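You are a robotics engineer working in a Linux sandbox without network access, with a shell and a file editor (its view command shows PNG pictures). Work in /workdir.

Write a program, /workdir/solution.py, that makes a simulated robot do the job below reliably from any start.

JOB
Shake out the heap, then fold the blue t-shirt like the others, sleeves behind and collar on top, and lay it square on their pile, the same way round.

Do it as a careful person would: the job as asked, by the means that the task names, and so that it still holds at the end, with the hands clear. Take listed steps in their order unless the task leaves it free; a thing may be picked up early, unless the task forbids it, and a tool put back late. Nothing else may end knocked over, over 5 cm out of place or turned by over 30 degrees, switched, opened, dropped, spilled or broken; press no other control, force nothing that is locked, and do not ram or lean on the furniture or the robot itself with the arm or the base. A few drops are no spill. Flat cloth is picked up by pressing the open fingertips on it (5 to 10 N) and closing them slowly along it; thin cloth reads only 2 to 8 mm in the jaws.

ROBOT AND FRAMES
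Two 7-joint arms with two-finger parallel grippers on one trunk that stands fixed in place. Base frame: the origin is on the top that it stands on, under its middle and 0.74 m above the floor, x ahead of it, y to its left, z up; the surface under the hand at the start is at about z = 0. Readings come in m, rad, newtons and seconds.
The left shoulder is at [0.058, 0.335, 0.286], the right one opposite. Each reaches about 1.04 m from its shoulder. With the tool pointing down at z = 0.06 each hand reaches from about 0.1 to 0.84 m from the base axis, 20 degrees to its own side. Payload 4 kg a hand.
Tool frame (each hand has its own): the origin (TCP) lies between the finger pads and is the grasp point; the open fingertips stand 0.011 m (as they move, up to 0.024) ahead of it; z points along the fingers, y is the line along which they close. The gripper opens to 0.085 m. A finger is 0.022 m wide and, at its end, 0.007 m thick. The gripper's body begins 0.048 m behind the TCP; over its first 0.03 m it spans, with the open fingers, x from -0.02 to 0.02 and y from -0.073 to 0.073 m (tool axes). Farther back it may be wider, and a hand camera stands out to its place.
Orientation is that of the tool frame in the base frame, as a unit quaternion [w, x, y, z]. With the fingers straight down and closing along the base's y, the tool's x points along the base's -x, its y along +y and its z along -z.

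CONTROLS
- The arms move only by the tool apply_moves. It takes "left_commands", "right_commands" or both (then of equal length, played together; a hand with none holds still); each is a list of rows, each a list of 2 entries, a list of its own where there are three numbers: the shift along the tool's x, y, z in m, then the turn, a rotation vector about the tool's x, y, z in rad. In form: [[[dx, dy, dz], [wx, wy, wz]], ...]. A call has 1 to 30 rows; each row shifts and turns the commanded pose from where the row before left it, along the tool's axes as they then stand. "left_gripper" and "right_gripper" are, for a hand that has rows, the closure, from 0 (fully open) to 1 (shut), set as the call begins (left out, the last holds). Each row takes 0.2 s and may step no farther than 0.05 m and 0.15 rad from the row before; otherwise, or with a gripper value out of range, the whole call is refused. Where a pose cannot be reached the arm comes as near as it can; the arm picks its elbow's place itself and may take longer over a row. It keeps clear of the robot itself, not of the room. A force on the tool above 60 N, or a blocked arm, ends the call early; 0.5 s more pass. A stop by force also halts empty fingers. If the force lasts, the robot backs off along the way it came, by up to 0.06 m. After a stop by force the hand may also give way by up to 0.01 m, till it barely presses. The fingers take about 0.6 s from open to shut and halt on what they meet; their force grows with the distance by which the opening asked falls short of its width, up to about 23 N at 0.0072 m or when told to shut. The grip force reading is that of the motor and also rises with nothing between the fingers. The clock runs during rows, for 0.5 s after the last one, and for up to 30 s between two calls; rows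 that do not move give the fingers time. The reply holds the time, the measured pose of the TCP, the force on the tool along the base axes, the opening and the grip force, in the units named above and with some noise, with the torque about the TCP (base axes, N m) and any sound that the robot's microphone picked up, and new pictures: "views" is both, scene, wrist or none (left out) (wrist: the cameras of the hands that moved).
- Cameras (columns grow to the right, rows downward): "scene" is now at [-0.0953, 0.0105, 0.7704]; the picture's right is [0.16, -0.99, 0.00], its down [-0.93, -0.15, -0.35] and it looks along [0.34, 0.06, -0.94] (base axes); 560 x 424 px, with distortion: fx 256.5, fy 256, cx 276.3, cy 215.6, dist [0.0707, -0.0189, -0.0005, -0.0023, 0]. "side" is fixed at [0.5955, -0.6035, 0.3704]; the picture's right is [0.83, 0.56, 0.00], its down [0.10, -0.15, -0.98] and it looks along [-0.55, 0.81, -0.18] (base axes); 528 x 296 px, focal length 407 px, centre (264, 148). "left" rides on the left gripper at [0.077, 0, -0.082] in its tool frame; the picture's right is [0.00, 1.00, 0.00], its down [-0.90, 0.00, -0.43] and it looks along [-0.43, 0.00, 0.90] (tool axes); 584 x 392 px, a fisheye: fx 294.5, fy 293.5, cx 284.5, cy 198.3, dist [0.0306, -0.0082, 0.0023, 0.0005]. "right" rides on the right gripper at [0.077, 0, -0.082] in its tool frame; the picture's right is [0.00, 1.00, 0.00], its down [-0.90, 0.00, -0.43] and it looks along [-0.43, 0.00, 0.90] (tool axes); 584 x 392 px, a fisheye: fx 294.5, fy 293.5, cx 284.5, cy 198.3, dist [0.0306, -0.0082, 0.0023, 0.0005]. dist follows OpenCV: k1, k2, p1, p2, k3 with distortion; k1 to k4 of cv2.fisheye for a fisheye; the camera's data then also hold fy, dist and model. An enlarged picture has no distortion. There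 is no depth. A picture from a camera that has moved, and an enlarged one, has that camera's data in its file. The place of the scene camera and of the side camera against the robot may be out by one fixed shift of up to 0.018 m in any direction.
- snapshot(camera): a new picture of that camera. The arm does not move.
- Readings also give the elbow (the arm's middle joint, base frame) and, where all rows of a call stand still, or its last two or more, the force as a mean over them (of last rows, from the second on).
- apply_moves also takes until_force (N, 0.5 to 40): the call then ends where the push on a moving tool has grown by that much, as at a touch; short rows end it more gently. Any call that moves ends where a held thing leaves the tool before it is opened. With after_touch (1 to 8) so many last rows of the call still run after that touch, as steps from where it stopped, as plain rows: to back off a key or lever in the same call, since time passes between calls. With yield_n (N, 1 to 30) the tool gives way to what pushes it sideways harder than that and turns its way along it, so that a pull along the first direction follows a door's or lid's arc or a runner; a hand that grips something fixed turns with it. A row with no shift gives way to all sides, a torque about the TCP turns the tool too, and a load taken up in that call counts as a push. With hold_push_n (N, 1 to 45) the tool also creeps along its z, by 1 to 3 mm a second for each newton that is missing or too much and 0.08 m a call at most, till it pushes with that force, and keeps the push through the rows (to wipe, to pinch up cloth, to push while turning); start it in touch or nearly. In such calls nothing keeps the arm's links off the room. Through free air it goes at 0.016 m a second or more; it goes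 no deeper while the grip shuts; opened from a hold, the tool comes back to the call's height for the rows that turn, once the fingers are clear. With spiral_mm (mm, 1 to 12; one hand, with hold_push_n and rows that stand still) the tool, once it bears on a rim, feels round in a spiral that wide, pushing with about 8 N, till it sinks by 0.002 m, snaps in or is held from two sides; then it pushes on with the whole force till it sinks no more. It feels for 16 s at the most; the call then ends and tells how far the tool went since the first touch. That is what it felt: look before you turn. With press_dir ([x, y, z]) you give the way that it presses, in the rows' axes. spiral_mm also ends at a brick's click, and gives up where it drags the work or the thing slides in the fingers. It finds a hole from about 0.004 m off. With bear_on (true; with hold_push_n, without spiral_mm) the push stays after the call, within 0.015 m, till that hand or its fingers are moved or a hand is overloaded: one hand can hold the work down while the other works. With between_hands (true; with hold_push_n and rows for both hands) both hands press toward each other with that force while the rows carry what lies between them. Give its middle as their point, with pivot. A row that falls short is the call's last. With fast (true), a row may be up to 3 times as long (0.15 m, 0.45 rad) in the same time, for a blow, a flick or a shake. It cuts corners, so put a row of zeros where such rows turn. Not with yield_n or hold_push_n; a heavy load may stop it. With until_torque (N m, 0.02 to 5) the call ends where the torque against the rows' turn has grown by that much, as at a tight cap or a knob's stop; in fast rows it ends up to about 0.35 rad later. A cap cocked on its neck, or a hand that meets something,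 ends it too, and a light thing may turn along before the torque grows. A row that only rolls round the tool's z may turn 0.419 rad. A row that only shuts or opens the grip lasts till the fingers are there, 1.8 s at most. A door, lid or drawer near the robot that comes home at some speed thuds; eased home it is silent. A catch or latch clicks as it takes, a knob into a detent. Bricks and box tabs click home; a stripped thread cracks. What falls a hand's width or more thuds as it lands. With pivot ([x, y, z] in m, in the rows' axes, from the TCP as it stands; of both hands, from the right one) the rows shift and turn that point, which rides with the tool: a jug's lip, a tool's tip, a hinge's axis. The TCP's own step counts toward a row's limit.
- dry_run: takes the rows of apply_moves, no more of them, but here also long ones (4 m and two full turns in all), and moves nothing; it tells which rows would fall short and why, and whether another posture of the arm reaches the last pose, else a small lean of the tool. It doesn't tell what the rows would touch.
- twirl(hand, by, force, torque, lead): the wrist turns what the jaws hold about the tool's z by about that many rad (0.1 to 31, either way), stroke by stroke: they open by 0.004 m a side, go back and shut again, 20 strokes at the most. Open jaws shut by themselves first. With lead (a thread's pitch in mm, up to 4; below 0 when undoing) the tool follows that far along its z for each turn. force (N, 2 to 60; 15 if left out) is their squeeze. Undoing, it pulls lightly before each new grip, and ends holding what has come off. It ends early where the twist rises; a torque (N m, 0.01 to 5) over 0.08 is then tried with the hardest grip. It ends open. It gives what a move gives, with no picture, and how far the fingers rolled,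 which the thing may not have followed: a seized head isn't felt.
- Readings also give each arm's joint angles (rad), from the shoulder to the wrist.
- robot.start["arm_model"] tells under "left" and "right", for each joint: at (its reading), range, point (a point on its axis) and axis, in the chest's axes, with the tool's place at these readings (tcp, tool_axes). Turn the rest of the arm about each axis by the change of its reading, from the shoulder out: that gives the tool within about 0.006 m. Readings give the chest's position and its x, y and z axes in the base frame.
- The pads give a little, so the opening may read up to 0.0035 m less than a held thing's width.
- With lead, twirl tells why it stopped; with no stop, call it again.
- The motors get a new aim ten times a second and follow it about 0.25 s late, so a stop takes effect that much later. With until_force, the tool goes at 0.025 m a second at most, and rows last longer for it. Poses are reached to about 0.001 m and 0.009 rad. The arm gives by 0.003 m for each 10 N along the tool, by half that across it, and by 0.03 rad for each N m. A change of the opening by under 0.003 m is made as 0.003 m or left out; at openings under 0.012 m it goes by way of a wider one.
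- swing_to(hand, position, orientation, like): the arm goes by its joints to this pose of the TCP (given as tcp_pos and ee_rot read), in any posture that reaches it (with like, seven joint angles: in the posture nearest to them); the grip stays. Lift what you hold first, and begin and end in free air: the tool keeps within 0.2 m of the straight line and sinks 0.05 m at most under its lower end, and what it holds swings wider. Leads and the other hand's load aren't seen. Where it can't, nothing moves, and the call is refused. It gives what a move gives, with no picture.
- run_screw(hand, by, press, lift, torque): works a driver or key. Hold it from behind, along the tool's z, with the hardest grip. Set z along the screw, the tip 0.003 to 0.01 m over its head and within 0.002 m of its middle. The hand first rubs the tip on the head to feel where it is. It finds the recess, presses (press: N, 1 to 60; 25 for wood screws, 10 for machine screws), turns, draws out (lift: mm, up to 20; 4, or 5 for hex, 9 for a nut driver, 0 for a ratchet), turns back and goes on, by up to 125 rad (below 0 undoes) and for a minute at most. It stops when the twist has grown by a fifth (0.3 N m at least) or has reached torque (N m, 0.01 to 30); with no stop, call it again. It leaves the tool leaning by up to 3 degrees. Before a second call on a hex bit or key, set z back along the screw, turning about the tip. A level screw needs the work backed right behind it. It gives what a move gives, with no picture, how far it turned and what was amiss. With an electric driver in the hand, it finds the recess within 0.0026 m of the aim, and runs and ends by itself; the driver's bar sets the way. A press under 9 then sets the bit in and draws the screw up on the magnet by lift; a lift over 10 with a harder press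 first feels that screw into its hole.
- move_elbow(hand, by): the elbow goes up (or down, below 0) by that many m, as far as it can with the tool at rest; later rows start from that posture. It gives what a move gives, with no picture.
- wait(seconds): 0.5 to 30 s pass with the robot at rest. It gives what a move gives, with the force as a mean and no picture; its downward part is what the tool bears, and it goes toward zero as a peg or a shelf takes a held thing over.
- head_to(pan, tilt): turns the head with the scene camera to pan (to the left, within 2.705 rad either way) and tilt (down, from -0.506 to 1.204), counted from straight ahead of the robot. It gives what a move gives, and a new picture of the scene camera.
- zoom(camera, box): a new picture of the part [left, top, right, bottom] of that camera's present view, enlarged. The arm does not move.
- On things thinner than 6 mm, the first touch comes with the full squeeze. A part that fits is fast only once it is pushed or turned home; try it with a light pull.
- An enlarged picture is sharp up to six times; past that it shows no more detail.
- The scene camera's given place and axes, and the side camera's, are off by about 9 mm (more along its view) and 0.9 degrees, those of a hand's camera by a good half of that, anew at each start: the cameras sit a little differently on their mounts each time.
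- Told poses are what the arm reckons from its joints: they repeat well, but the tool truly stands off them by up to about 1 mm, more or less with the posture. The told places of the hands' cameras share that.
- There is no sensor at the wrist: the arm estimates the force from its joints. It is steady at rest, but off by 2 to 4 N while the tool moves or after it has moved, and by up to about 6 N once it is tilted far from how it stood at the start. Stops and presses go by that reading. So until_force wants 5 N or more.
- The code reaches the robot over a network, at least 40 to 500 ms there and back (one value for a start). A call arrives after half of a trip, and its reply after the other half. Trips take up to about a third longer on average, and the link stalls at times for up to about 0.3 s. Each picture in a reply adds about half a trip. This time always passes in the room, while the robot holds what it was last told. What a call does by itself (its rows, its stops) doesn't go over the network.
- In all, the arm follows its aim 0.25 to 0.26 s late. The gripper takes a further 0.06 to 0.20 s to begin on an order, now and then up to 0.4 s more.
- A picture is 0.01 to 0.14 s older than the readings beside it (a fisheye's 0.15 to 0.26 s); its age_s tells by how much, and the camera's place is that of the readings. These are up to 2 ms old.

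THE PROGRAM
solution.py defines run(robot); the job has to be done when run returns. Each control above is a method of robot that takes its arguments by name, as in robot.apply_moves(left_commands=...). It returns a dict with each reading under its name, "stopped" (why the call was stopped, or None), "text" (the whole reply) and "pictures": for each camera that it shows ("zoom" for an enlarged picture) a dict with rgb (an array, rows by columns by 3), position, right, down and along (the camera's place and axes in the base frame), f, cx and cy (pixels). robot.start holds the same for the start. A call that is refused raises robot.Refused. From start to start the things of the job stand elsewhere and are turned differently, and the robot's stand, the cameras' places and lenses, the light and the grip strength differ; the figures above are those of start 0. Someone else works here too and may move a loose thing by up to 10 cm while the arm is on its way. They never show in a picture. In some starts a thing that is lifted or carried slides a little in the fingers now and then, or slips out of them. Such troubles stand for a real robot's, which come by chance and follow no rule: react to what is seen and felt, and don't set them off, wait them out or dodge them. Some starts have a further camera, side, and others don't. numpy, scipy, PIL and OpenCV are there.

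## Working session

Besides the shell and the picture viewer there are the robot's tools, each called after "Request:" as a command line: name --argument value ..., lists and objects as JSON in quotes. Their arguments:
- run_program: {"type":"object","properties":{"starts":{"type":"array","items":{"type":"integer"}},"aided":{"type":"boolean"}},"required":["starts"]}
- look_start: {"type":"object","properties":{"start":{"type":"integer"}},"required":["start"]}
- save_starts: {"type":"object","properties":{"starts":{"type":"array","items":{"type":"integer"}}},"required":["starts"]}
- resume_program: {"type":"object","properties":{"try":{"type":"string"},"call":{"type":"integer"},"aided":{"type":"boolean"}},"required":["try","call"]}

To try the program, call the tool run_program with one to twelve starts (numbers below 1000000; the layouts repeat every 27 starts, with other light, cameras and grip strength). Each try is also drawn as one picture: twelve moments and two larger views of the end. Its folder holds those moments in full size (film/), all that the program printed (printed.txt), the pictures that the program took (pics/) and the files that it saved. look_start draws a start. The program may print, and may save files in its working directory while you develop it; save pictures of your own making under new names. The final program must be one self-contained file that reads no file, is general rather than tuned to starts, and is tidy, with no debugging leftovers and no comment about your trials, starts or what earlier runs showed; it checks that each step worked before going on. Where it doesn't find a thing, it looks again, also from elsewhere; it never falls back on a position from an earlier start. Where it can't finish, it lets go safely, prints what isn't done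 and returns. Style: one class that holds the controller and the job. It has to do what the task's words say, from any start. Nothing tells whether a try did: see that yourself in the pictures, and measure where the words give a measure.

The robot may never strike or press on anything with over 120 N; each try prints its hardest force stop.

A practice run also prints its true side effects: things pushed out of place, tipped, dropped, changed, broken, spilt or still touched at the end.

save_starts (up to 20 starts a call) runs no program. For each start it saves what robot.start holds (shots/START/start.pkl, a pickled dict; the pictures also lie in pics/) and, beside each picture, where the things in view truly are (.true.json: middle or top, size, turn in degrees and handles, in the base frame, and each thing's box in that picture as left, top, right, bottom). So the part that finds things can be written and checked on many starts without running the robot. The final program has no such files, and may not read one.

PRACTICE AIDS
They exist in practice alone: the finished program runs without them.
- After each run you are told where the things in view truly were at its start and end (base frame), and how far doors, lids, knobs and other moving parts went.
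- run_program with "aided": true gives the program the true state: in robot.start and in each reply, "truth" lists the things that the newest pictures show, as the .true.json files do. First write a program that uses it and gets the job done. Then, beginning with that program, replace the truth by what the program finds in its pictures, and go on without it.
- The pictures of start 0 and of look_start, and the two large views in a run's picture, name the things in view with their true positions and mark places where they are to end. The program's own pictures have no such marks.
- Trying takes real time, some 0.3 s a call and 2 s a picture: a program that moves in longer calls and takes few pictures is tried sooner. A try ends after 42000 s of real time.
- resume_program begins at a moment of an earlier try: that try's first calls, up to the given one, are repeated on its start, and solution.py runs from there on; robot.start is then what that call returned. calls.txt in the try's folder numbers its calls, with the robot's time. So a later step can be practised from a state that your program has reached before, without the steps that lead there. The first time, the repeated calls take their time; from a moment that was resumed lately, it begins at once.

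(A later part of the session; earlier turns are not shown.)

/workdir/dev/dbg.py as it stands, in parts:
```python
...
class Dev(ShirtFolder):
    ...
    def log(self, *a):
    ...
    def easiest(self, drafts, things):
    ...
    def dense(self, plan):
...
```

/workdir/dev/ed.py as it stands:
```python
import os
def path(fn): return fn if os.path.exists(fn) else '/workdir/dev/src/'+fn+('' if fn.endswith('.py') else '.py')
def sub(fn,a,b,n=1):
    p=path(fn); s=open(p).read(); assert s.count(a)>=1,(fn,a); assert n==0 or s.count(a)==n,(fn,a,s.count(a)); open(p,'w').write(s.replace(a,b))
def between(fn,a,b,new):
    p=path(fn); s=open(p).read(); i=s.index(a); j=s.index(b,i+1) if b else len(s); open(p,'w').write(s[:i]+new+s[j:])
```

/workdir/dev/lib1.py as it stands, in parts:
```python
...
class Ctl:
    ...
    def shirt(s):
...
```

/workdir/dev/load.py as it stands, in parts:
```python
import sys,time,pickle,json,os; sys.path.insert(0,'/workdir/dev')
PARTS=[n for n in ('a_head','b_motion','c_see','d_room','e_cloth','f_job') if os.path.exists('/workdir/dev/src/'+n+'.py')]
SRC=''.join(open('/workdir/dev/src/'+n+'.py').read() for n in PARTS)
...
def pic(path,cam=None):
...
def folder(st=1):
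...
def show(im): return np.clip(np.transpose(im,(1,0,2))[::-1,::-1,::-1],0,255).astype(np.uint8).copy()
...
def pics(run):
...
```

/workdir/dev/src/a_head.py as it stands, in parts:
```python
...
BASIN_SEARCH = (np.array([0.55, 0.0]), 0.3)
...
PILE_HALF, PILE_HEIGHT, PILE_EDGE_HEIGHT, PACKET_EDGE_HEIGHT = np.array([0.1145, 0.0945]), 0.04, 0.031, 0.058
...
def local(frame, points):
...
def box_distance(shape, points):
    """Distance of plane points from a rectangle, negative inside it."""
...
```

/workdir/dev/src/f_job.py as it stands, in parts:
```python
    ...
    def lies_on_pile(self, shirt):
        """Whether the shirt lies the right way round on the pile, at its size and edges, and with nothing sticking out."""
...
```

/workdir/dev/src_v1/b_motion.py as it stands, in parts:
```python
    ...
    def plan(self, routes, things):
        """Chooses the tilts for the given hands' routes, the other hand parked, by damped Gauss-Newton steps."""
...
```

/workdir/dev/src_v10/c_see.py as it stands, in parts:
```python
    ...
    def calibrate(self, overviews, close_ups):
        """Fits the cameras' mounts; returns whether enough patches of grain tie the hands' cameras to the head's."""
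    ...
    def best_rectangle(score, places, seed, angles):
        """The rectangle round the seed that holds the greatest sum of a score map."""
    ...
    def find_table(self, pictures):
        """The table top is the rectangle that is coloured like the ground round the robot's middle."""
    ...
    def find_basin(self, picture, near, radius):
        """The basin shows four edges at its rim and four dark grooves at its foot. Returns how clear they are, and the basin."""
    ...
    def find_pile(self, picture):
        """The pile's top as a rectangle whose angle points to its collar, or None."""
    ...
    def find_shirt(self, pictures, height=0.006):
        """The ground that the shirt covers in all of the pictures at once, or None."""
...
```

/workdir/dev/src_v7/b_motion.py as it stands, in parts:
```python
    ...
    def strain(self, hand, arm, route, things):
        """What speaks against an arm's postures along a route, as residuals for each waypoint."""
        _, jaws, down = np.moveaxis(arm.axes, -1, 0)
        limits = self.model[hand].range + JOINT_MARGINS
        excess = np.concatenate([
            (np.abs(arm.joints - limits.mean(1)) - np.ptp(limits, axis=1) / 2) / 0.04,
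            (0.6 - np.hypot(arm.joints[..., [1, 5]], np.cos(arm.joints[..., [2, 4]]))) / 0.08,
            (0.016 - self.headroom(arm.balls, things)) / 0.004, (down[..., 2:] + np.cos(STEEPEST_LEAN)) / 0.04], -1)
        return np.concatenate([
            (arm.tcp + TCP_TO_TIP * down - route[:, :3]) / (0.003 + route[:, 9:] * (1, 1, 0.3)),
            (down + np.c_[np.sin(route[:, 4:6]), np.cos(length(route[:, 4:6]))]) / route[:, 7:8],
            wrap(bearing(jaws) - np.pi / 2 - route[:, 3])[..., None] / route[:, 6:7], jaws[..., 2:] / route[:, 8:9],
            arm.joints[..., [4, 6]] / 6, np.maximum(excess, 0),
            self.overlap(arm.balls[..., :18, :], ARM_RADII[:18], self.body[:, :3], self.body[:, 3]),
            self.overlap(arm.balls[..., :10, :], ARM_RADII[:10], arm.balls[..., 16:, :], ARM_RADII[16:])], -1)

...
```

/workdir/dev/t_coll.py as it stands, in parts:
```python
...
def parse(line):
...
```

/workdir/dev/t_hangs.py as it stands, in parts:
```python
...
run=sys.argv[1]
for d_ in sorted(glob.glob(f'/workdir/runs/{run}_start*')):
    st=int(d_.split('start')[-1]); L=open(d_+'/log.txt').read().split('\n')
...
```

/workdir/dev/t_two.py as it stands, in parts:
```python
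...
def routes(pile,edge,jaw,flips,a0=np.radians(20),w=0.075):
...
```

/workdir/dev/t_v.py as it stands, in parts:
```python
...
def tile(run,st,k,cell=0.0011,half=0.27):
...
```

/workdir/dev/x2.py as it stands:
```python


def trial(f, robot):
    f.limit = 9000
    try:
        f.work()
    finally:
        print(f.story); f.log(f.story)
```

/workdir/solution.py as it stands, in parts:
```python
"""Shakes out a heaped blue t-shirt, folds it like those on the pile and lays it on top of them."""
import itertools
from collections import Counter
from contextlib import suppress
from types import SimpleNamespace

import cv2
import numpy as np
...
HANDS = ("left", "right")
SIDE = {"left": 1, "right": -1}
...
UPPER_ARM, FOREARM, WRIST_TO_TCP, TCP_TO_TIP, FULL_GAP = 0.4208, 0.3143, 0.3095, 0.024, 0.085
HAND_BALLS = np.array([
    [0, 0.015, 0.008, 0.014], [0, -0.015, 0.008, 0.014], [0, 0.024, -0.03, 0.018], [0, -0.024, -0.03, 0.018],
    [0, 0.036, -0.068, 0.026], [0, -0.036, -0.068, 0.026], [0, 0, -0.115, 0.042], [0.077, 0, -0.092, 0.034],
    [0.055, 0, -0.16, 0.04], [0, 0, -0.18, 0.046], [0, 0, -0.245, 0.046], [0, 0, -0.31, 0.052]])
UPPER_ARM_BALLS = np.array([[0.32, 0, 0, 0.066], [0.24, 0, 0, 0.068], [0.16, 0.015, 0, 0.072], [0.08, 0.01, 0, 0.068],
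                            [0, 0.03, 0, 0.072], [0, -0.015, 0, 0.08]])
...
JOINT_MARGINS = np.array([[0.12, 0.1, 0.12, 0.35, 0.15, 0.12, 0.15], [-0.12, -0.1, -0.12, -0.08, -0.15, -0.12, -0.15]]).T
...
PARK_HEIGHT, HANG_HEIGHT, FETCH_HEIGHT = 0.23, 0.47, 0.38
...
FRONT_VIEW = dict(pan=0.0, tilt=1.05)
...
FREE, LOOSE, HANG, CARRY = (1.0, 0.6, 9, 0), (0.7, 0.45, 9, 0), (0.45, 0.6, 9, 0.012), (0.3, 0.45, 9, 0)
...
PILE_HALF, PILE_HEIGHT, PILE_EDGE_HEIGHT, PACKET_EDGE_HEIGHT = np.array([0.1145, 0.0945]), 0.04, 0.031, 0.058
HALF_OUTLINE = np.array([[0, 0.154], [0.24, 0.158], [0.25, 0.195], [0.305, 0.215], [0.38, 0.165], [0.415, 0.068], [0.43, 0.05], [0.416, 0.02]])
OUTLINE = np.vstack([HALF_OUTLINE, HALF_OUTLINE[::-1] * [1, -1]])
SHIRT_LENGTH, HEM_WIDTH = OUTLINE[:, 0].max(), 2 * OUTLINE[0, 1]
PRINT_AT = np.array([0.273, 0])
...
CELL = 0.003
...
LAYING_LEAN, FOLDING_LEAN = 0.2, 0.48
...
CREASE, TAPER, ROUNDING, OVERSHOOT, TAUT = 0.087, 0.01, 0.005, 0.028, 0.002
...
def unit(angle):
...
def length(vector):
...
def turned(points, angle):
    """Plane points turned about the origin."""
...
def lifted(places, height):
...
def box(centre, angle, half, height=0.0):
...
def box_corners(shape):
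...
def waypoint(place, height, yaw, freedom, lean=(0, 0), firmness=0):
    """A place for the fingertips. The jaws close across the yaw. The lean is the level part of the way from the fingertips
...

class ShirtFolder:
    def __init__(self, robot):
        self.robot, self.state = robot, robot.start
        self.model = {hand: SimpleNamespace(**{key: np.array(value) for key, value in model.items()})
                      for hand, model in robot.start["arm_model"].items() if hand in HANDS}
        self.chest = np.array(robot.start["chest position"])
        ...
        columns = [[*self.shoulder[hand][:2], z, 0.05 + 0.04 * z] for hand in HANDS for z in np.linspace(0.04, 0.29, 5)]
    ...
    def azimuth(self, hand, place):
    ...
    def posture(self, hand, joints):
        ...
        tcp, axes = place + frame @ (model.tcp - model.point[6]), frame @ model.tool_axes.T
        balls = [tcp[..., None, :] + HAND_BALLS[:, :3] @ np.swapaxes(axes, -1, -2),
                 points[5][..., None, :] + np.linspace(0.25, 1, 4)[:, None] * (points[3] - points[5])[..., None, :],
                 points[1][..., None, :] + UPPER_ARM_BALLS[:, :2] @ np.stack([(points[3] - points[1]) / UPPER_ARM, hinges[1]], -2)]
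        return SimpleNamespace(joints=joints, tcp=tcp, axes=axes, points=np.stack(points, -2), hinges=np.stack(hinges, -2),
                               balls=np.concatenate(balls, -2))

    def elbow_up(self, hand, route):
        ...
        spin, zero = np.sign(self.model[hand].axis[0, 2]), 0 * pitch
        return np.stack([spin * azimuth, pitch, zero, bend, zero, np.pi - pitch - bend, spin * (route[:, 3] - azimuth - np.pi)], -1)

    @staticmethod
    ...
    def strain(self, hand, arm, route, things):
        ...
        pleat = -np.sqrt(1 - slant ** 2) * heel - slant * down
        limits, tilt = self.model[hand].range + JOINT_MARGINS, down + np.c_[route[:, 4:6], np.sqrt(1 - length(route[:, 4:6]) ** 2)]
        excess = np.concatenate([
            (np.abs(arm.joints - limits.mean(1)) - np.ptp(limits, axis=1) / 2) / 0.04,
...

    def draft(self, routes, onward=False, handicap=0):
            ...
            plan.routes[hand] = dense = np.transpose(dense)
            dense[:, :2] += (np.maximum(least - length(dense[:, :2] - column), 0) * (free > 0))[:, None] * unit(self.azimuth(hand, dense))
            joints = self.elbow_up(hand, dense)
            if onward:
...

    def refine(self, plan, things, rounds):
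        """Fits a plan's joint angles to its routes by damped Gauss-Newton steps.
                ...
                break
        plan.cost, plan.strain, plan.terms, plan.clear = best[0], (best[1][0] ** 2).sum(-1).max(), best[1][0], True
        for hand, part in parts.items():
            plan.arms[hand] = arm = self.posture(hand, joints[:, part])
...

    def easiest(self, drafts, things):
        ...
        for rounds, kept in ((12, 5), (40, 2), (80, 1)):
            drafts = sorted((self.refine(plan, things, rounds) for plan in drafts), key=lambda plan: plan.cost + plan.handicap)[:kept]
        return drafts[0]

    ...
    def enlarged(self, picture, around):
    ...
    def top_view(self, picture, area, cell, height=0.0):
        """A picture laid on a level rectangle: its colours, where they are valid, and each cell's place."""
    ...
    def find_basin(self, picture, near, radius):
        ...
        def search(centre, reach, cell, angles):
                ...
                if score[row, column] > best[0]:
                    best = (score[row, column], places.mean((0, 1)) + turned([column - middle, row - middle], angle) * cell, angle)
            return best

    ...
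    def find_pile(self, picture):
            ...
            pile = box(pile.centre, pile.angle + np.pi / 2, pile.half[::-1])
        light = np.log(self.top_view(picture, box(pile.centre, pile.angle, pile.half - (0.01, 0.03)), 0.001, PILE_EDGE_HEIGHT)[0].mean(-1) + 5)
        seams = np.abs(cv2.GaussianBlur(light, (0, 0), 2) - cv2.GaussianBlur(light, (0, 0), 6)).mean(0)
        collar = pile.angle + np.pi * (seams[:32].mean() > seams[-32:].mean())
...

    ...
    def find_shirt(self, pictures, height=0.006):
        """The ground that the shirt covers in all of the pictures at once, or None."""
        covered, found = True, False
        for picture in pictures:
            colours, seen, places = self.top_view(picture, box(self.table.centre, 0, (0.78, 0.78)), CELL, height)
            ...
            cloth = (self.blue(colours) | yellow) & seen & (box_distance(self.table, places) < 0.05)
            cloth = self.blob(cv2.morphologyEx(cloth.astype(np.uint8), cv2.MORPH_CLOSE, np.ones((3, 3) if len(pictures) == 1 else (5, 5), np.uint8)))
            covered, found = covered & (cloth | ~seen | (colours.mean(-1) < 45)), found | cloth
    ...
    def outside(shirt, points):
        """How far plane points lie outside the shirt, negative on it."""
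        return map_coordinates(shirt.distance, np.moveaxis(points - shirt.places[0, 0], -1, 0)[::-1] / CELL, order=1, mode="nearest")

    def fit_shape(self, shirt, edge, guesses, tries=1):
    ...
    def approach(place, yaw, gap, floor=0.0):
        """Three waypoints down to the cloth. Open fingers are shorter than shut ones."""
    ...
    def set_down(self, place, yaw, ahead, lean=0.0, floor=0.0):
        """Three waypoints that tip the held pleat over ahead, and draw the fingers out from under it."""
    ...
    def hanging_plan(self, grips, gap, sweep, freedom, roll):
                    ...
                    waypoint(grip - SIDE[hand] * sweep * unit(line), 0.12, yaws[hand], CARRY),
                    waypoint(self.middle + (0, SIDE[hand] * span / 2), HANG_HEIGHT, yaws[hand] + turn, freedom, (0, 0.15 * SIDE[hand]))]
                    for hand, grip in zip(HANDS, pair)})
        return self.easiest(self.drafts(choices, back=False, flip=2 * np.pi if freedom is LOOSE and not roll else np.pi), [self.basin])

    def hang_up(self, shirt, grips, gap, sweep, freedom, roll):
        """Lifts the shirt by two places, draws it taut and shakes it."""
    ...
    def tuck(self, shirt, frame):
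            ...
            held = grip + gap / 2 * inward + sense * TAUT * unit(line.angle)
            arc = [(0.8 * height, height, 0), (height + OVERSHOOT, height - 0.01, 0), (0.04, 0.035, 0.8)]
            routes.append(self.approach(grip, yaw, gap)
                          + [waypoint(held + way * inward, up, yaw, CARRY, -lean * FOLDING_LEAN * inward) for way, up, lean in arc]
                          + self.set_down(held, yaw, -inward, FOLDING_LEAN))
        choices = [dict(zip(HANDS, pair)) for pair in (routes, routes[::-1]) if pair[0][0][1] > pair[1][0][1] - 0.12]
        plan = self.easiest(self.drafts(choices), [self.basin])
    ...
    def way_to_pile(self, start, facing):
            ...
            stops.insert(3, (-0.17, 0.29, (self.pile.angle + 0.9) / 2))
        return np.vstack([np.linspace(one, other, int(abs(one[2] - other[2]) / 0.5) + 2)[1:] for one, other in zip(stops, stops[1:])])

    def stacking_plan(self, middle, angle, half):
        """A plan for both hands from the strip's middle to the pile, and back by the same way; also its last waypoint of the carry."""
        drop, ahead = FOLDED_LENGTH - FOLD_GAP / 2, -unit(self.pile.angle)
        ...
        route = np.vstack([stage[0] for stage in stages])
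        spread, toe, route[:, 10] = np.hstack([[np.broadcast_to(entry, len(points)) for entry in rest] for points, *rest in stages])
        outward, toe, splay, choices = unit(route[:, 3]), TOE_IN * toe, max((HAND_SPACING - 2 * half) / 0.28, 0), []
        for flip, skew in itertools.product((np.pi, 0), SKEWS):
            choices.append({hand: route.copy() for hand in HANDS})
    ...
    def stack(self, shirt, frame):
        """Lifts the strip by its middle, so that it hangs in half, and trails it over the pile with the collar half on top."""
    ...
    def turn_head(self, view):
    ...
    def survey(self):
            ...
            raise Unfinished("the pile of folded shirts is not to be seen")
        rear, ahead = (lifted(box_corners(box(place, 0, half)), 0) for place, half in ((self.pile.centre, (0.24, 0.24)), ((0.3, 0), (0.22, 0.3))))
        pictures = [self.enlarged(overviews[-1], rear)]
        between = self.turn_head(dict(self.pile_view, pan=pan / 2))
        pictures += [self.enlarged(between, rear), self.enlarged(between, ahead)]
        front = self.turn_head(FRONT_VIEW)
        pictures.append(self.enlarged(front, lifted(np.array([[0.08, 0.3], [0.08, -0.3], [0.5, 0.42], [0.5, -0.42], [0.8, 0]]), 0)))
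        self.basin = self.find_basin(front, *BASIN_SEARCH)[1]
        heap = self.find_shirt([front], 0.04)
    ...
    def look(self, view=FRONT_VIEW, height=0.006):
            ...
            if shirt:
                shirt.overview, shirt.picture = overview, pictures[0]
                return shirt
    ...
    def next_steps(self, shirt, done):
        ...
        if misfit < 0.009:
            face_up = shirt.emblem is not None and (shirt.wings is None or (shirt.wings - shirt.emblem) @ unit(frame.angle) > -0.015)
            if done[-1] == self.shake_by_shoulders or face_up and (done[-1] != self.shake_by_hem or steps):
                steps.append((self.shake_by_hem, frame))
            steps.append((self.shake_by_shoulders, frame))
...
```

```bash
cd /workdir/dev; export OMP_NUM_THREADS=1; cp -r src src_v11a; cat > /tmp/e2.py <<'E'
from ed import *
sub('a_head','''"""Shakes out a heaped blue t-shirt, folds it like those on the pile and lays it on top of them."""
''','''"""Shakes out a heaped blue t-shirt, folds it like those on the pile and lays it on top of them.

The basin is slid aside to make room, and back at the end. The heap is shaken out by its ends and then by its hem, both
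sides are tucked under, and the strip is hung in half and trailed onto the pile. The shirt is looked at after every step,
and what is seen decides the next one.
"""
''')
sub('a_head','''HALF_OUTLINE = np.array([[0, 0.154], [0.24, 0.158], [0.25, 0.195], [0.305, 0.215], [0.38, 0.165], [0.415, 0.068], [0.43, 0.05], [0.416, 0.02]])
''','''HALF_OUTLINE = np.array([[0, 0.154], [0.24, 0.158], [0.25, 0.195], [0.305, 0.215],
                         [0.38, 0.165], [0.415, 0.068], [0.43, 0.05], [0.416, 0.02]])
''')
sub('a_head','''class ShirtFolder:
    def __init__''','''class ShirtFolder:
    """The controller of both arms and the head, and the job."""

    def __init__''')
sub('b_motion','''        balls = [tcp[..., None, :] + HAND_BALLS[:, :3] @ np.swapaxes(axes, -1, -2),
                 points[5][..., None, :] + np.linspace(0.25, 1, 4)[:, None] * (points[3] - points[5])[..., None, :],
                 points[1][..., None, :] + UPPER_ARM_BALLS[:, :2] @ np.stack([(points[3] - points[1]) / UPPER_ARM, hinges[1]], -2)]
''','''        shoulder, elbow, wrist = points[1::2]
        balls = [tcp[..., None, :] + HAND_BALLS[:, :3] @ np.swapaxes(axes, -1, -2),
                 wrist[..., None, :] + np.linspace(0.25, 1, 4)[:, None] * (elbow - wrist)[..., None, :],
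                 shoulder[..., None, :] + UPPER_ARM_BALLS[:, :2] @ np.stack([(elbow - shoulder) / UPPER_ARM, hinges[1]], -2)]
''')
sub('b_motion','''        return np.stack([spin * azimuth, pitch, zero, bend, zero, np.pi - pitch - bend, spin * (route[:, 3] - azimuth - np.pi)], -1)
''','''        roll = route[:, 3] - azimuth - np.pi
        return np.stack([spin * azimuth, pitch, zero, bend, zero, np.pi - pitch - bend, spin * roll], -1)
''')
sub('b_motion','''        limits, tilt = self.model[hand].range + JOINT_MARGINS, down + np.c_[route[:, 4:6], np.sqrt(1 - length(route[:, 4:6]) ** 2)]
''','''        limits = self.model[hand].range + JOINT_MARGINS
        tilt = down + np.c_[route[:, 4:6], np.sqrt(1 - length(route[:, 4:6]) ** 2)]
''')
sub('b_motion','''            dense[:, :2] += (np.maximum(least - length(dense[:, :2] - column), 0) * (free > 0))[:, None] * unit(self.azimuth(hand, dense))
''','''            detour = np.maximum(least - length(dense[:, :2] - column), 0) * (free > 0)
            dense[:, :2] += detour[:, None] * unit(self.azimuth(hand, dense))
''')
sub('b_motion','''            drafts = sorted((self.refine(plan, things, rounds) for plan in drafts), key=lambda plan: plan.cost + plan.handicap)[:kept]
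''','''            refined = [self.refine(plan, things, rounds) for plan in drafts]
            drafts = sorted(refined, key=lambda plan: plan.cost + plan.handicap)[:kept]
''')
sub('b_motion','''        plan.cost, plan.strain, plan.terms, plan.clear = best[0], (best[1][0] ** 2).sum(-1).max(), best[1][0], True
''','''        plan.cost, plan.strain, plan.clear = best[0], (best[1][0] ** 2).sum(-1).max(), True
''')
sub('c_see','''                    best = (score[row, column], places.mean((0, 1)) + turned([column - middle, row - middle], angle) * cell, angle)
''','''                    place = places.mean((0, 1)) + turned([column - middle, row - middle], angle) * cell
                    best = (score[row, column], place, angle)
''')
sub('c_see','''        light = np.log(self.top_view(picture, box(pile.centre, pile.angle, pile.half - (0.01, 0.03)), 0.001, PILE_EDGE_HEIGHT)[0].mean(-1) + 5)
''','''        colours, _, _ = self.top_view(picture, box(pile.centre, pile.angle, pile.half - (0.01, 0.03)), 0.001, PILE_EDGE_HEIGHT)
        light = np.log(colours.mean(-1) + 5)
''')
sub('c_see','''        covered, found = True, False
''','''        covered, found, kernel = True, False, np.ones((3, 3) if len(pictures) == 1 else (5, 5), np.uint8)
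''')
sub('c_see','''cv2.MORPH_CLOSE, np.ones((3, 3) if len(pictures) == 1 else (5, 5), np.uint8)))''','''cv2.MORPH_CLOSE, kernel))''')
sub('c_see','''        return map_coordinates(shirt.distance, np.moveaxis(points - shirt.places[0, 0], -1, 0)[::-1] / CELL, order=1, mode="nearest")
''','''        cells = np.moveaxis(points - shirt.places[0, 0], -1, 0)[::-1] / CELL
        return map_coordinates(shirt.distance, cells, order=1, mode="nearest")
''')
sub('e_cloth','''                    waypoint(self.middle + (0, SIDE[hand] * span / 2), HANG_HEIGHT, yaws[hand] + turn, freedom, (0, 0.15 * SIDE[hand]))]
                    for hand, grip in zip(HANDS, pair)})
        return self.easiest(self.drafts(choices, back=False, flip=2 * np.pi if freedom is LOOSE and not roll else np.pi), [self.basin])
''','''                    waypoint(self.middle + (0, SIDE[hand] * span / 2), HANG_HEIGHT, yaws[hand] + turn, freedom,
                             (0, 0.15 * SIDE[hand]))] for hand, grip in zip(HANDS, pair)})
        flip = 2 * np.pi if freedom is LOOSE and not roll else np.pi
        return self.easiest(self.drafts(choices, back=False, flip=flip), [self.basin])
''')
sub('e_cloth','''            arc = [(0.8 * height, height, 0), (height + OVERSHOOT, height - 0.01, 0), (0.04, 0.035, 0.8)]
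            routes.append(self.approach(grip, yaw, gap)
                          + [waypoint(held + way * inward, up, yaw, CARRY, -lean * FOLDING_LEAN * inward) for way, up, lean in arc]
                          + self.set_down(held, yaw, -inward, FOLDING_LEAN))
''','''            arc = [waypoint(held + way * inward, up, yaw, CARRY, -lean * FOLDING_LEAN * inward)
                   for way, up, lean in ((0.8 * height, height, 0), (height + OVERSHOOT, height - 0.01, 0), (0.04, 0.035, 0.8))]
            routes.append(self.approach(grip, yaw, gap) + arc + self.set_down(held, yaw, -inward, FOLDING_LEAN))
''')
sub('e_cloth','''        return np.vstack([np.linspace(one, other, int(abs(one[2] - other[2]) / 0.5) + 2)[1:] for one, other in zip(stops, stops[1:])])
''','''        return np.vstack([np.linspace(one, other, int(abs(one[2] - other[2]) / 0.5) + 2)[1:]
                          for one, other in zip(stops, stops[1:])])
''')
sub('e_cloth','''"""A plan for both hands from the strip's middle to the pile, and back by the same way; also its last waypoint of the carry."""''','''"""A plan from the strip's middle to the pile and back by the same way, and the waypoint where its carry ends."""''')
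sub('e_cloth','''        spread, toe, route[:, 10] = np.hstack([[np.broadcast_to(entry, len(points)) for entry in rest] for points, *rest in stages])
''','''        spread, toe, route[:, 10] = np.hstack([[np.broadcast_to(entry, len(points)) for entry in rest]
                                               for points, *rest in stages])
''')
sub('f_job','''        rear, ahead = (lifted(box_corners(box(place, 0, half)), 0) for place, half in ((self.pile.centre, (0.24, 0.24)), ((0.3, 0), (0.22, 0.3))))
''','''        rear = lifted(box_corners(box(self.pile.centre, 0, (0.24, 0.24))), 0)
        ahead = lifted(box_corners(box((0.3, 0), 0, (0.22, 0.3))), 0)
''')
sub('f_job','''        front = self.turn_head(FRONT_VIEW)
        pictures.append(self.enlarged(front, lifted(np.array([[0.08, 0.3], [0.08, -0.3], [0.5, 0.42], [0.5, -0.42], [0.8, 0]]), 0)))
''','''        front = self.turn_head(FRONT_VIEW)
        pictures.append(self.enlarged(front, [[0.08, 0.3, 0], [0.08, -0.3, 0], [0.5, 0.42, 0], [0.5, -0.42, 0], [0.8, 0, 0]]))
''')
sub('f_job','''shirt.overview, shirt.picture = overview, pictures[0]''','''shirt.overview = overview''')
sub('f_job','''            face_up = shirt.emblem is not None and (shirt.wings is None or (shirt.wings - shirt.emblem) @ unit(frame.angle) > -0.015)
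''','''            face_up = shirt.emblem is not None and (
                shirt.wings is None or (shirt.wings - shirt.emblem) @ unit(frame.angle) > -0.015)
''')
E
PYTHONPATH=. python3 /tmp/e2.py
cat > build.sh <<'E'
#!/bin/bash
cd /workdir/dev; cat src/[a-f]_*.py > /workdir/solution.py
if [ $# -gt 0 ]; then sed -i 's/plan.cost, plan.strain, plan.clear = best\[0\]/plan.terms = best[1][0]; plan.cost, plan.strain, plan.clear = best[0]/; s/shirt.overview = overview/shirt.overview, shirt.picture = overview, pictures[0]/' /workdir/solution.py; fi
for n in "$@"; do cat $n >> /workdir/solution.py; done
E
./build.sh dbg.py x2.py; (time ./all2.sh 0 3 4 8 11 18) > /tmp/after.txt 2>&1; diff /tmp/before.txt /tmp/after.txt; ./build.sh;  awk 'length>130 {print FNR": "length": "$0}' ../solution.py; python3 /tmp/unused.py; tail -22 ../solution.py
```

```text
8,10c8,10
< real	0m59.575s
< user	1m50.952s
< sys	0m1.953s
---
> real	0m53.257s
> user	1m42.177s
> sys	0m1.644s
unused def __init__
            step, *arguments = next((step for step in steps if self.failures[step[0]] < 3), [None])
            if step is None:
                raise Unfinished("the hands cannot get at it")
            if self.attempt(step, shirt, *arguments):
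                done.append(step)
        raise Unfinished("it would not come to lie neatly")

    def work(self):
        """Does the job, and puts the basin back even if the job has to be given up."""
        for stages, aim in (((self.survey, self.make_room, self.fold_and_stack), "the blue t-shirt is not folded on the pile"),
                            ((self.restore_basin,), "the basin is not back in its place")):
            try:
                for stage in stages:
                    stage()
            except Exception as trouble:
                print(f"Not done: {aim}: {trouble}.")
                with suppress(Unfinished, Setback):
                    self.park()


def run(robot):
    ShirtFolder(robot).work()
```

```bash
cd /workdir/dev; cp -r src src_v11; cp ../solution.py final_v11.py; python3 -c "import ast;ast.parse(open('/workdir/solution.py').read())"; grep -c "class Dev" ../solution.py
```

```text
0
```

Request:
run_program --starts '[270,273,274,275,276,277,279,281,287,288,289,294]'

```text
start 270: the program ran to its end; ended at 416 s after 175 calls; force stops 0; side effects: none; picture: runs/024_start270/film.png
truly, at the start (base frame, m): blue t-shirt middle [0.154, 0.104, 0.033], its own corners (two of the hem, then the upper outer ends) [[0.204, 0.051, 0.002], [0.155, 0.092, 0.002], [0.193, 0.202, 0.001], [0.138, 0.008, 0.001]], the middle of its top edge [0.102, 0.179, 0.002], 20% lying open; washing basin middle [0.519, 0.055, 0.043], turned -48.0 degrees
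truly, at the end (base frame, m): blue t-shirt middle [-0.171, 0.432, 0.057], its own corners (two of the hem, then the upper outer ends) [[-0.089, 0.509, 0.049], [-0.064, 0.416, 0.051], [-0.134, 0.435, 0.046], [-0.136, 0.466, 0.058]], the middle of its top edge [-0.065, 0.454, 0.043], 28% lying open

start 273: the program ran to its end; ended at 433 s after 172 calls; force stops 0; side effects: none; picture: runs/024_start273/film.png
truly, at the start (base frame, m): blue t-shirt middle [0.207, -0.139, 0.033], its own corners (two of the hem, then the upper outer ends) [[0.156, -0.086, 0.002], [0.206, -0.127, 0.002], [0.168, -0.237, 0.001], [0.222, -0.043, 0.001]], the middle of its top edge [0.258, -0.215, 0.002], 20% lying open; washing basin middle [0.53, -0.187, 0.043], turned -36.0 degrees
truly, at the end (base frame, m): blue t-shirt middle [-0.173, 0.226, 0.059], its own corners (two of the hem, then the upper outer ends) [[-0.17, 0.324, 0.046], [-0.095, 0.287, 0.059], [-0.152, 0.254, 0.058], [-0.168, 0.286, 0.06]], the middle of its top edge [-0.111, 0.314, 0.043], 27% lying open

start 274: the program ran to its end; ended at 400 s after 174 calls; force stops 0; side effects: none; picture: runs/024_start274/film.png
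truly, at the start (base frame, m): blue t-shirt middle [0.242, 0.037, 0.033], its own corners (two of the hem, then the upper outer ends) [[0.192, 0.091, 0.002], [0.241, 0.049, 0.002], [0.203, -0.06, 0.001], [0.258, 0.133, 0.001]], the middle of its top edge [0.294, -0.038, 0.002], 20% lying open; washing basin middle [0.563, -0.027, 0.043], turned -42.0 degrees
truly, at the end (base frame, m): blue t-shirt middle [-0.109, 0.452, 0.056], its own corners (two of the hem, then the upper outer ends) [[-0.031, 0.534, 0.057], [-0.001, 0.42, 0.047], [-0.065, 0.464, 0.049], [-0.083, 0.464, 0.046]], the middle of its top edge [0.003, 0.484, 0.043], 28% lying open

start 275: the program ran to its end; ended at 436 s after 174 calls; force stops 0; side effects: none; picture: runs/024_start275/film.png
truly, at the start (base frame, m): blue t-shirt middle [0.224, -0.108, 0.033], its own corners (two of the hem, then the upper outer ends) [[0.275, -0.161, 0.002], [0.226, -0.12, 0.002], [0.263, -0.01, 0.001], [0.209, -0.204, 0.001]], the middle of its top edge [0.173, -0.033, 0.002], 20% lying open; washing basin middle [0.6, -0.167, 0.043], turned -49.0 degrees
truly, at the end (base frame, m): blue t-shirt middle [-0.173, 0.231, 0.058], its own corners (two of the hem, then the upper outer ends) [[-0.107, 0.3, 0.051], [-0.08, 0.241, 0.052], [-0.128, 0.265, 0.073], [-0.145, 0.259, 0.057]], the middle of its top edge [-0.071, 0.272, 0.043], 27% lying open

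start 276: the program ran to its end; ended at 381 s after 175 calls; force stops 0; side effects: none; picture: runs/024_start276/film.png
truly, at the start (base frame, m): blue t-shirt middle [0.154, -0.179, 0.033], its own corners (two of the hem, then the upper outer ends) [[0.204, -0.232, 0.002], [0.155, -0.191, 0.002], [0.193, -0.081, 0.001], [0.138, -0.275, 0.001]], the middle of its top edge [0.102, -0.104, 0.002], 20% lying open; washing basin middle [0.512, -0.25, 0.043], turned -35.0 degrees
truly, at the end (base frame, m): blue t-shirt middle [-0.26, 0.157, 0.06], its own corners (two of the hem, then the upper outer ends) [[-0.226, 0.214, 0.048], [-0.192, 0.201, 0.051], [-0.212, 0.179, 0.063], [-0.25, 0.192, 0.071]], the middle of its top edge [-0.168, 0.227, 0.064], 25% lying open; washing basin middle [0.513, -0.252, 0.043], turned -35.0 degrees

start 277: the program ran to its end; ended at 384 s after 173 calls; force stops 0; side effects: none; picture: runs/024_start277/film.png
truly, at the start (base frame, m): blue t-shirt middle [0.26, -0.214, 0.033], its own corners (two of the hem, then the upper outer ends) [[0.311, -0.268, 0.002], [0.261, -0.226, 0.002], [0.299, -0.116, 0.001], [0.245, -0.31, 0.001]], the middle of its top edge [0.209, -0.139, 0.002], 20% lying open; washing basin middle [0.613, -0.278, 0.043], turned -55.0 degrees
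truly, at the end (base frame, m): blue t-shirt middle [-0.142, 0.159, 0.058], its own corners (two of the hem, then the upper outer ends) [[-0.059, 0.253, 0.053], [-0.051, 0.172, 0.048], [-0.101, 0.158, 0.057], [-0.109, 0.18, 0.053]], the middle of its top edge [-0.035, 0.198, 0.05], 26% lying open; washing basin middle [0.615, -0.276, 0.043], turned -54.0 degrees

start 279: the program ran to its end; ended at 371 s after 171 calls; force stops 0; side effects: none; picture: runs/024_start279/film.png
truly, at the start (base frame, m): blue t-shirt middle [0.224, -0.108, 0.033], its own corners (two of the hem, then the upper outer ends) [[0.275, -0.161, 0.002], [0.226, -0.12, 0.002], [0.263, -0.01, 0.001], [0.209, -0.204, 0.001]], the middle of its top edge [0.173, -0.033, 0.002], 20% lying open; washing basin middle [0.58, -0.195, 0.043], turned -54.0 degrees
truly, at the end (base frame, m): blue t-shirt middle [-0.127, 0.159, 0.057], its own corners (two of the hem, then the upper outer ends) [[-0.17, 0.263, 0.051], [-0.082, 0.239, 0.054], [-0.105, 0.197, 0.051], [-0.143, 0.206, 0.048]], the middle of its top edge [-0.114, 0.272, 0.043], 28% lying open

start 281: the program ran to its end; ended at 414 s after 174 calls; force stops 0; side effects: none; picture: runs/024_start281/film.png
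truly, at the start (base frame, m): blue t-shirt middle [0.154, 0.033, 0.033], its own corners (two of the hem, then the upper outer ends) [[0.204, -0.02, 0.002], [0.155, 0.021, 0.002], [0.193, 0.131, 0.001], [0.138, -0.063, 0.001]], the middle of its top edge [0.102, 0.109, 0.002], 20% lying open; washing basin middle [0.507, -0.021, 0.043], turned -44.0 degrees
truly, at the end (base frame, m): blue t-shirt middle [-0.24, 0.376, 0.057], its own corners (two of the hem, then the upper outer ends) [[-0.157, 0.431, 0.059], [-0.154, 0.372, 0.056], [-0.185, 0.376, 0.05], [-0.211, 0.408, 0.046]], the middle of its top edge [-0.13, 0.401, 0.043], 27% lying open

start 287: the program ran to its end; ended at 396 s after 172 calls; force stops 0; side effects: none; picture: runs/024_start287/film.png
truly, at the start (base frame, m): blue t-shirt middle [0.242, -0.104, 0.033], its own corners (two of the hem, then the upper outer ends) [[0.192, -0.051, 0.002], [0.241, -0.092, 0.002], [0.203, -0.202, 0.001], [0.258, -0.008, 0.001]], the middle of its top edge [0.294, -0.179, 0.002], 20% lying open; washing basin middle [0.573, -0.176, 0.043], turned -34.0 degrees
truly, at the end (base frame, m): blue t-shirt middle [-0.099, 0.176, 0.058], its own corners (two of the hem, then the upper outer ends) [[-0.071, 0.309, 0.058], [0.003, 0.198, 0.051], [-0.061, 0.189, 0.05], [-0.078, 0.201, 0.047]], the middle of its top edge [-0.013, 0.241, 0.043], 28% lying open

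start 288: the program ran to its end; ended at 369 s after 175 calls; force stops 0; side effects: none; picture: runs/024_start288/film.png
truly, at the start (base frame, m): blue t-shirt middle [0.224, -0.108, 0.033], its own corners (two of the hem, then the upper outer ends) [[0.275, -0.161, 0.002], [0.226, -0.12, 0.002], [0.263, -0.01, 0.001], [0.209, -0.204, 0.001]], the middle of its top edge [0.173, -0.033, 0.002], 20% lying open; washing basin middle [0.572, -0.17, 0.043], turned -40.0 degrees
truly, at the end (base frame, m): blue t-shirt middle [-0.166, 0.236, 0.057], its own corners (two of the hem, then the upper outer ends) [[-0.136, 0.333, 0.06], [-0.085, 0.292, 0.06], [-0.109, 0.256, 0.064], [-0.146, 0.258, 0.046]], the middle of its top edge [-0.099, 0.324, 0.044], 27% lying open

start 289: the program ran to its end; ended at 421 s after 177 calls; force stops 0; side effects: none; picture: runs/024_start289/film.png
truly, at the start (base frame, m): blue t-shirt middle [0.245, 0.048, 0.033], its own corners (two of the hem, then the upper outer ends) [[0.171, 0.05, 0.002], [0.235, 0.055, 0.002], [0.286, -0.049, 0.001], [0.188, 0.126, 0.001]], the middle of its top edge [0.334, 0.031, 0.002], 20% lying open; washing basin middle [0.526, 0.241, 0.043], turned 10.0 degrees
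truly, at the end (base frame, m): blue t-shirt middle [-0.207, 0.116, 0.056], its own corners (two of the hem, then the upper outer ends) [[-0.287, 0.188, 0.055], [-0.212, 0.213, 0.055], [-0.251, 0.155, 0.06], [-0.218, 0.142, 0.05]], the middle of its top edge [-0.246, 0.223, 0.043], 28% lying open; washing basin middle [0.529, 0.24, 0.043], turned 10.0 degrees

start 294: the program ran to its end; ended at 413 s after 174 calls; force stops 0; side effects: none; picture: runs/024_start294/film.png
truly, at the start (base frame, m): blue t-shirt middle [0.295, -0.179, 0.033], its own corners (two of the hem, then the upper outer ends) [[0.346, -0.232, 0.002], [0.297, -0.191, 0.002], [0.334, -0.081, 0.001], [0.28, -0.275, 0.001]], the middle of its top edge [0.244, -0.104, 0.002], 20% lying open; washing basin middle [0.636, -0.237, 0.043], turned -55.0 degrees
truly, at the end (base frame, m): blue t-shirt middle [-0.106, 0.159, 0.058], its own corners (two of the hem, then the upper outer ends) [[-0.042, 0.209, 0.046], [-0.007, 0.161, 0.054], [-0.058, 0.148, 0.064], [-0.079, 0.188, 0.048]], the middle of its top edge [-0.001, 0.197, 0.051], 27% lying open
```

```bash
cd /workdir/runs; for d in 024_*; do echo $d $(cat $d/printed.txt | head -3) $(ls $d/pics/*zoom*.png | tail -1); done; ls 024_start270/pics | tail -20; ls 024_start270/film; cat /workdir/dev/t_pk.py; cat /workdir/dev/load.py
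```

```text
024_start270 024_start270/pics/186_zoom.png
024_start273 024_start273/pics/184_zoom.png
024_start274 024_start274/pics/184_zoom.png
024_start275 024_start275/pics/185_zoom.png
024_start276 024_start276/pics/184_zoom.png
024_start277 024_start277/pics/182_zoom.png
024_start279 024_start279/pics/178_zoom.png
024_start281 024_start281/pics/184_zoom.png
024_start287 024_start287/pics/181_zoom.png
024_start288 024_start288/pics/183_zoom.png
024_start289 024_start289/pics/188_zoom.png
024_start294 024_start294/pics/183_zoom.png
164_scene.json
164_scene.png
183_scene.json
183_scene.png
184_scene.json
184_scene.png
185_scene.json
185_scene.png
186_zoom.json
186_zoom.png
187_scene.json
187_scene.png
188_scene.json
188_scene.png
192_left.json
192_left.png
193_scene.json
193_scene.png
202_scene.json
202_scene.png
00_0s.png
01_19s.png
02_55s.png
03_98s.png
04_131s.png
05_192s.png
06_248s.png
07_304s.png
08_326s.png
09_381s.png
10_387s.png
11_416s.png
from load import *
run=sys.argv[1]; ims=[]
for st in map(int,sys.argv[2].split(',')):
    f=folder(st); N=sorted(glob.glob(f'/workdir/runs/{run}_start{st}/look*.pkl')); d=pickle.load(open(N[-1],'rb')); f.mount=d['mount']; p=d['pile']
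    T={t['name']:t for t in d['truth']}
    if '-v' in sys.argv:
        for n,t in T.items(): print(st,n,{k:v for k,v in t.items() if k not in('name',)})
    b=[t for n,t in T.items() if 'blue' in n][0]
    print(st,'pile',p.centre.round(3),round(np.degrees(p.angle),1),p.half.round(3),'corners',local(p,np.array(b['own_corners'])[:,:2]).round(3).tolist(),'neck',local(p,np.array(b['neck'][:2])).round(3),'top',b['top_z'],'open',b['lies_open'])
    col,s,pl=f.top_view(d['picture'],box(p.centre,p.angle,(0.16,0.16)),0.0008,0.055); im=show(col*s[...,None]+128*~s[...,None])
    for m,c in ((0,(0,0,255)),(0.025,(0,255,0))):
        h=(np.array([0.0945,0.1145])+m)/0.0008; cv2.rectangle(im,tuple((200-h).astype(int).tolist()),tuple((200+h).astype(int).tolist()),c,1)
    cv2.putText(im,str(st),(3,14),0,0.5,(0,0,255),1); ims.append(im)
while len(ims)%4: ims.append(ims[0]*0)
cv2.imwrite('/tmp/a.png',np.vstack([np.hstack(ims[i:i+4]) for i in range(0,len(ims),4)]))
import sys,time,pickle,json,os; sys.path.insert(0,'/workdir/dev')
PARTS=[n for n in ('a_head','b_motion','c_see','d_room','e_cloth','f_job') if os.path.exists('/workdir/dev/src/'+n+'.py')]
SRC=''.join(open('/workdir/dev/src/'+n+'.py').read() for n in PARTS)
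exec(compile(SRC,'sol','exec'))
from layouts import layout
def pic(path,cam=None):
    p=json.load(open(path+'.json')); p['rgb']=cv2.imread(path+'.png')[:,:,::-1].copy(); p['camera']=cam or {'zoom':'scene'}.get(path.split('_')[-1],path.split('_')[-1]); return p
def folder(st=1):
    class R: start=pickle.load(open(f'/workdir/shots/{st%27}/start.pkl','rb'))
    return ShirtFolder(R)
def show(im): return np.clip(np.transpose(im,(1,0,2))[::-1,::-1,::-1],0,255).astype(np.uint8).copy()
import glob,ast
def pics(run):
    return [n[:-4] for n in sorted(glob.glob(f'/workdir/runs/{run}/pics/*.png')) if not os.path.basename(n).startswith('000')]
def survey7(st):
    N=pics(f'007_start{st}'); Z=[n for n in N if n.endswith('zoom')]; S=[n for n in N if n.endswith('scene')]; W=[n for n in N if n.endswith(('left','right'))]
    before=lambda z: [s for s in S if s<z][-1]
    PT=[ast.literal_eval(l[3:]) for l in open(f'/workdir/runs/007_start{st}/log.txt') if l.startswith('PT')][-1]
    B=[ast.literal_eval(l[2:]) for l in open(f'/workdir/runs/007_start{st}/log.txt') if l.startswith('B ')]
    return SimpleNamespace(front=pic(before(Z[0])),zf=pic(Z[0]),back=pic(before(Z[1])),zb=pic(Z[1]),wr=[pic(w) for w in W[:4]],aside=pic(before(Z[2])),za=pic(Z[2]),hover=[pic(W[4]),pic(W[-1])],pw=pic(W[5]),PT=PT,Ba=B[3])
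```

View /workdir/runs/024_start276/film.png

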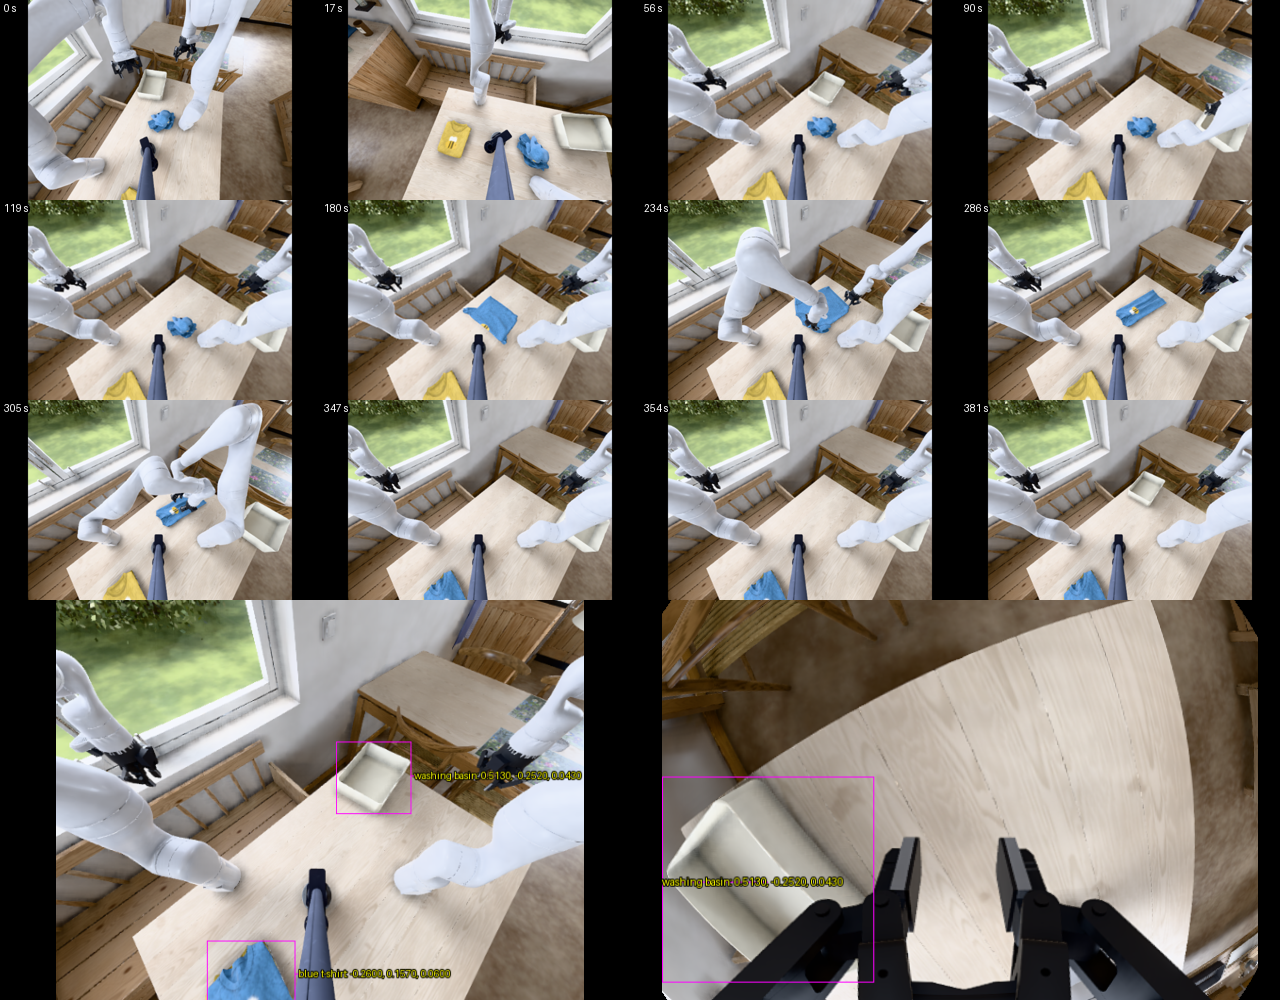

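```bash
cd /workdir/dev; export OMP_NUM_THREADS=1; cat > t_fin.py <<'E'
from load import *
run=sys.argv[1]; ims=[]; raw=[]
sts=[int(d.split('start')[-1]) for d in sorted(glob.glob(f'/workdir/runs/{run}_start*'))]
if len(sys.argv)>2: sts=[int(s) for s in sys.argv[2].split(',')]
for st in sts:
    f=folder(st); N=pics(f'{run}_start{st}'); Z=[n for n in N if n.endswith('zoom')]; S=[n for n in N if n.endswith('scene')]; W=[n for n in N if n.endswith(('left','right'))]
    ov=[pic(S[0]),pic(S[1])]; f.table=f.find_table(ov); f.pile=f.find_pile(ov[-1]); P=[pic(z) for z in Z[:4]]
    f.basin=f.find_basin(pic([s for s in S if s<Z[3]][-1]),*BASIN_SEARCH)[1]
    f.calibrate(P,[pic(w) for w in W[:4]]); f.table=f.find_table(ov)
    f.pile=p=next(q for q in (f.find_pile(pic(z)) for z in Z[-2::-1]) if q); last=pic(Z[-1]); sh=f.find_shirt([last],PACKET_EDGE_HEIGHT); r=local(p,sh.rim)
    sh.overview=pic([s for s in S if s<Z[-1]][-1])
    body=f.best_rectangle(2.0*sh.mask-1,sh.places,sh.points.mean(0),p.angle+np.radians(np.arange(-14,15,1)))
    print(st,st%27,'pile',p.centre.round(3),round(np.degrees(p.angle)),'overhang collar,left,hem,right',(1000*(np.r_[r.max(0),-r.min(0)]-np.tile(PILE_HALF,2))).round(),'body',(2000*body.half).round(),'turn',round(np.degrees(body.angle-p.angle)),'out',round(1000*box_distance(body,sh.rim).max()),f.lies_on_pile(sh))
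    col,s,pl=f.top_view(last,box(p.centre,p.angle,(0.16,0.16)),0.0008,0.055); im=show(col*s[...,None]+128*~s[...,None])
    for m,c in ((0,(0,0,255)),(0.025,(0,255,0))):
        h=(np.array([0.0945,0.1145])+m)/0.0008; cv2.rectangle(im,tuple((200-h).astype(int).tolist()),tuple((200+h).astype(int).tolist()),c,1)
    cv2.putText(im,str(st),(3,14),0,0.5,(0,0,255),1); ims.append(im)
while len(ims)%4: ims.append(ims[0]*0)
cv2.imwrite('/tmp/a.png',np.vstack([np.hstack(ims[i:i+4]) for i in range(0,len(ims),4)]))
E
python3 t_fin.py 024
```

```text
270 0 pile [-0.159  0.43 ] 16 overhang collar,left,hem,right [-8.  9.  1.  5.] body [210. 186.] turn -1 out 10 TrueTraceback (most recent call last):
  File "/workdir/dev/t_fin.py", line 9, in <module>
    f.calibrate(P,[pic(w) for w in W[:4]]); f.table=f.find_table(ov)
    ~~~~~~~~~~~^^^^^^^^^^^^^^^^^^^^^^^^^^^
  File "sol", line 625, in calibrate
  File "sol", line 568, in grain
  File "sol", line 827, in clearance
  File "sol", line 137, in box_distance
  File "sol", line 128, in local
AttributeError: 'NoneType' object has no attribute 'centre'
```

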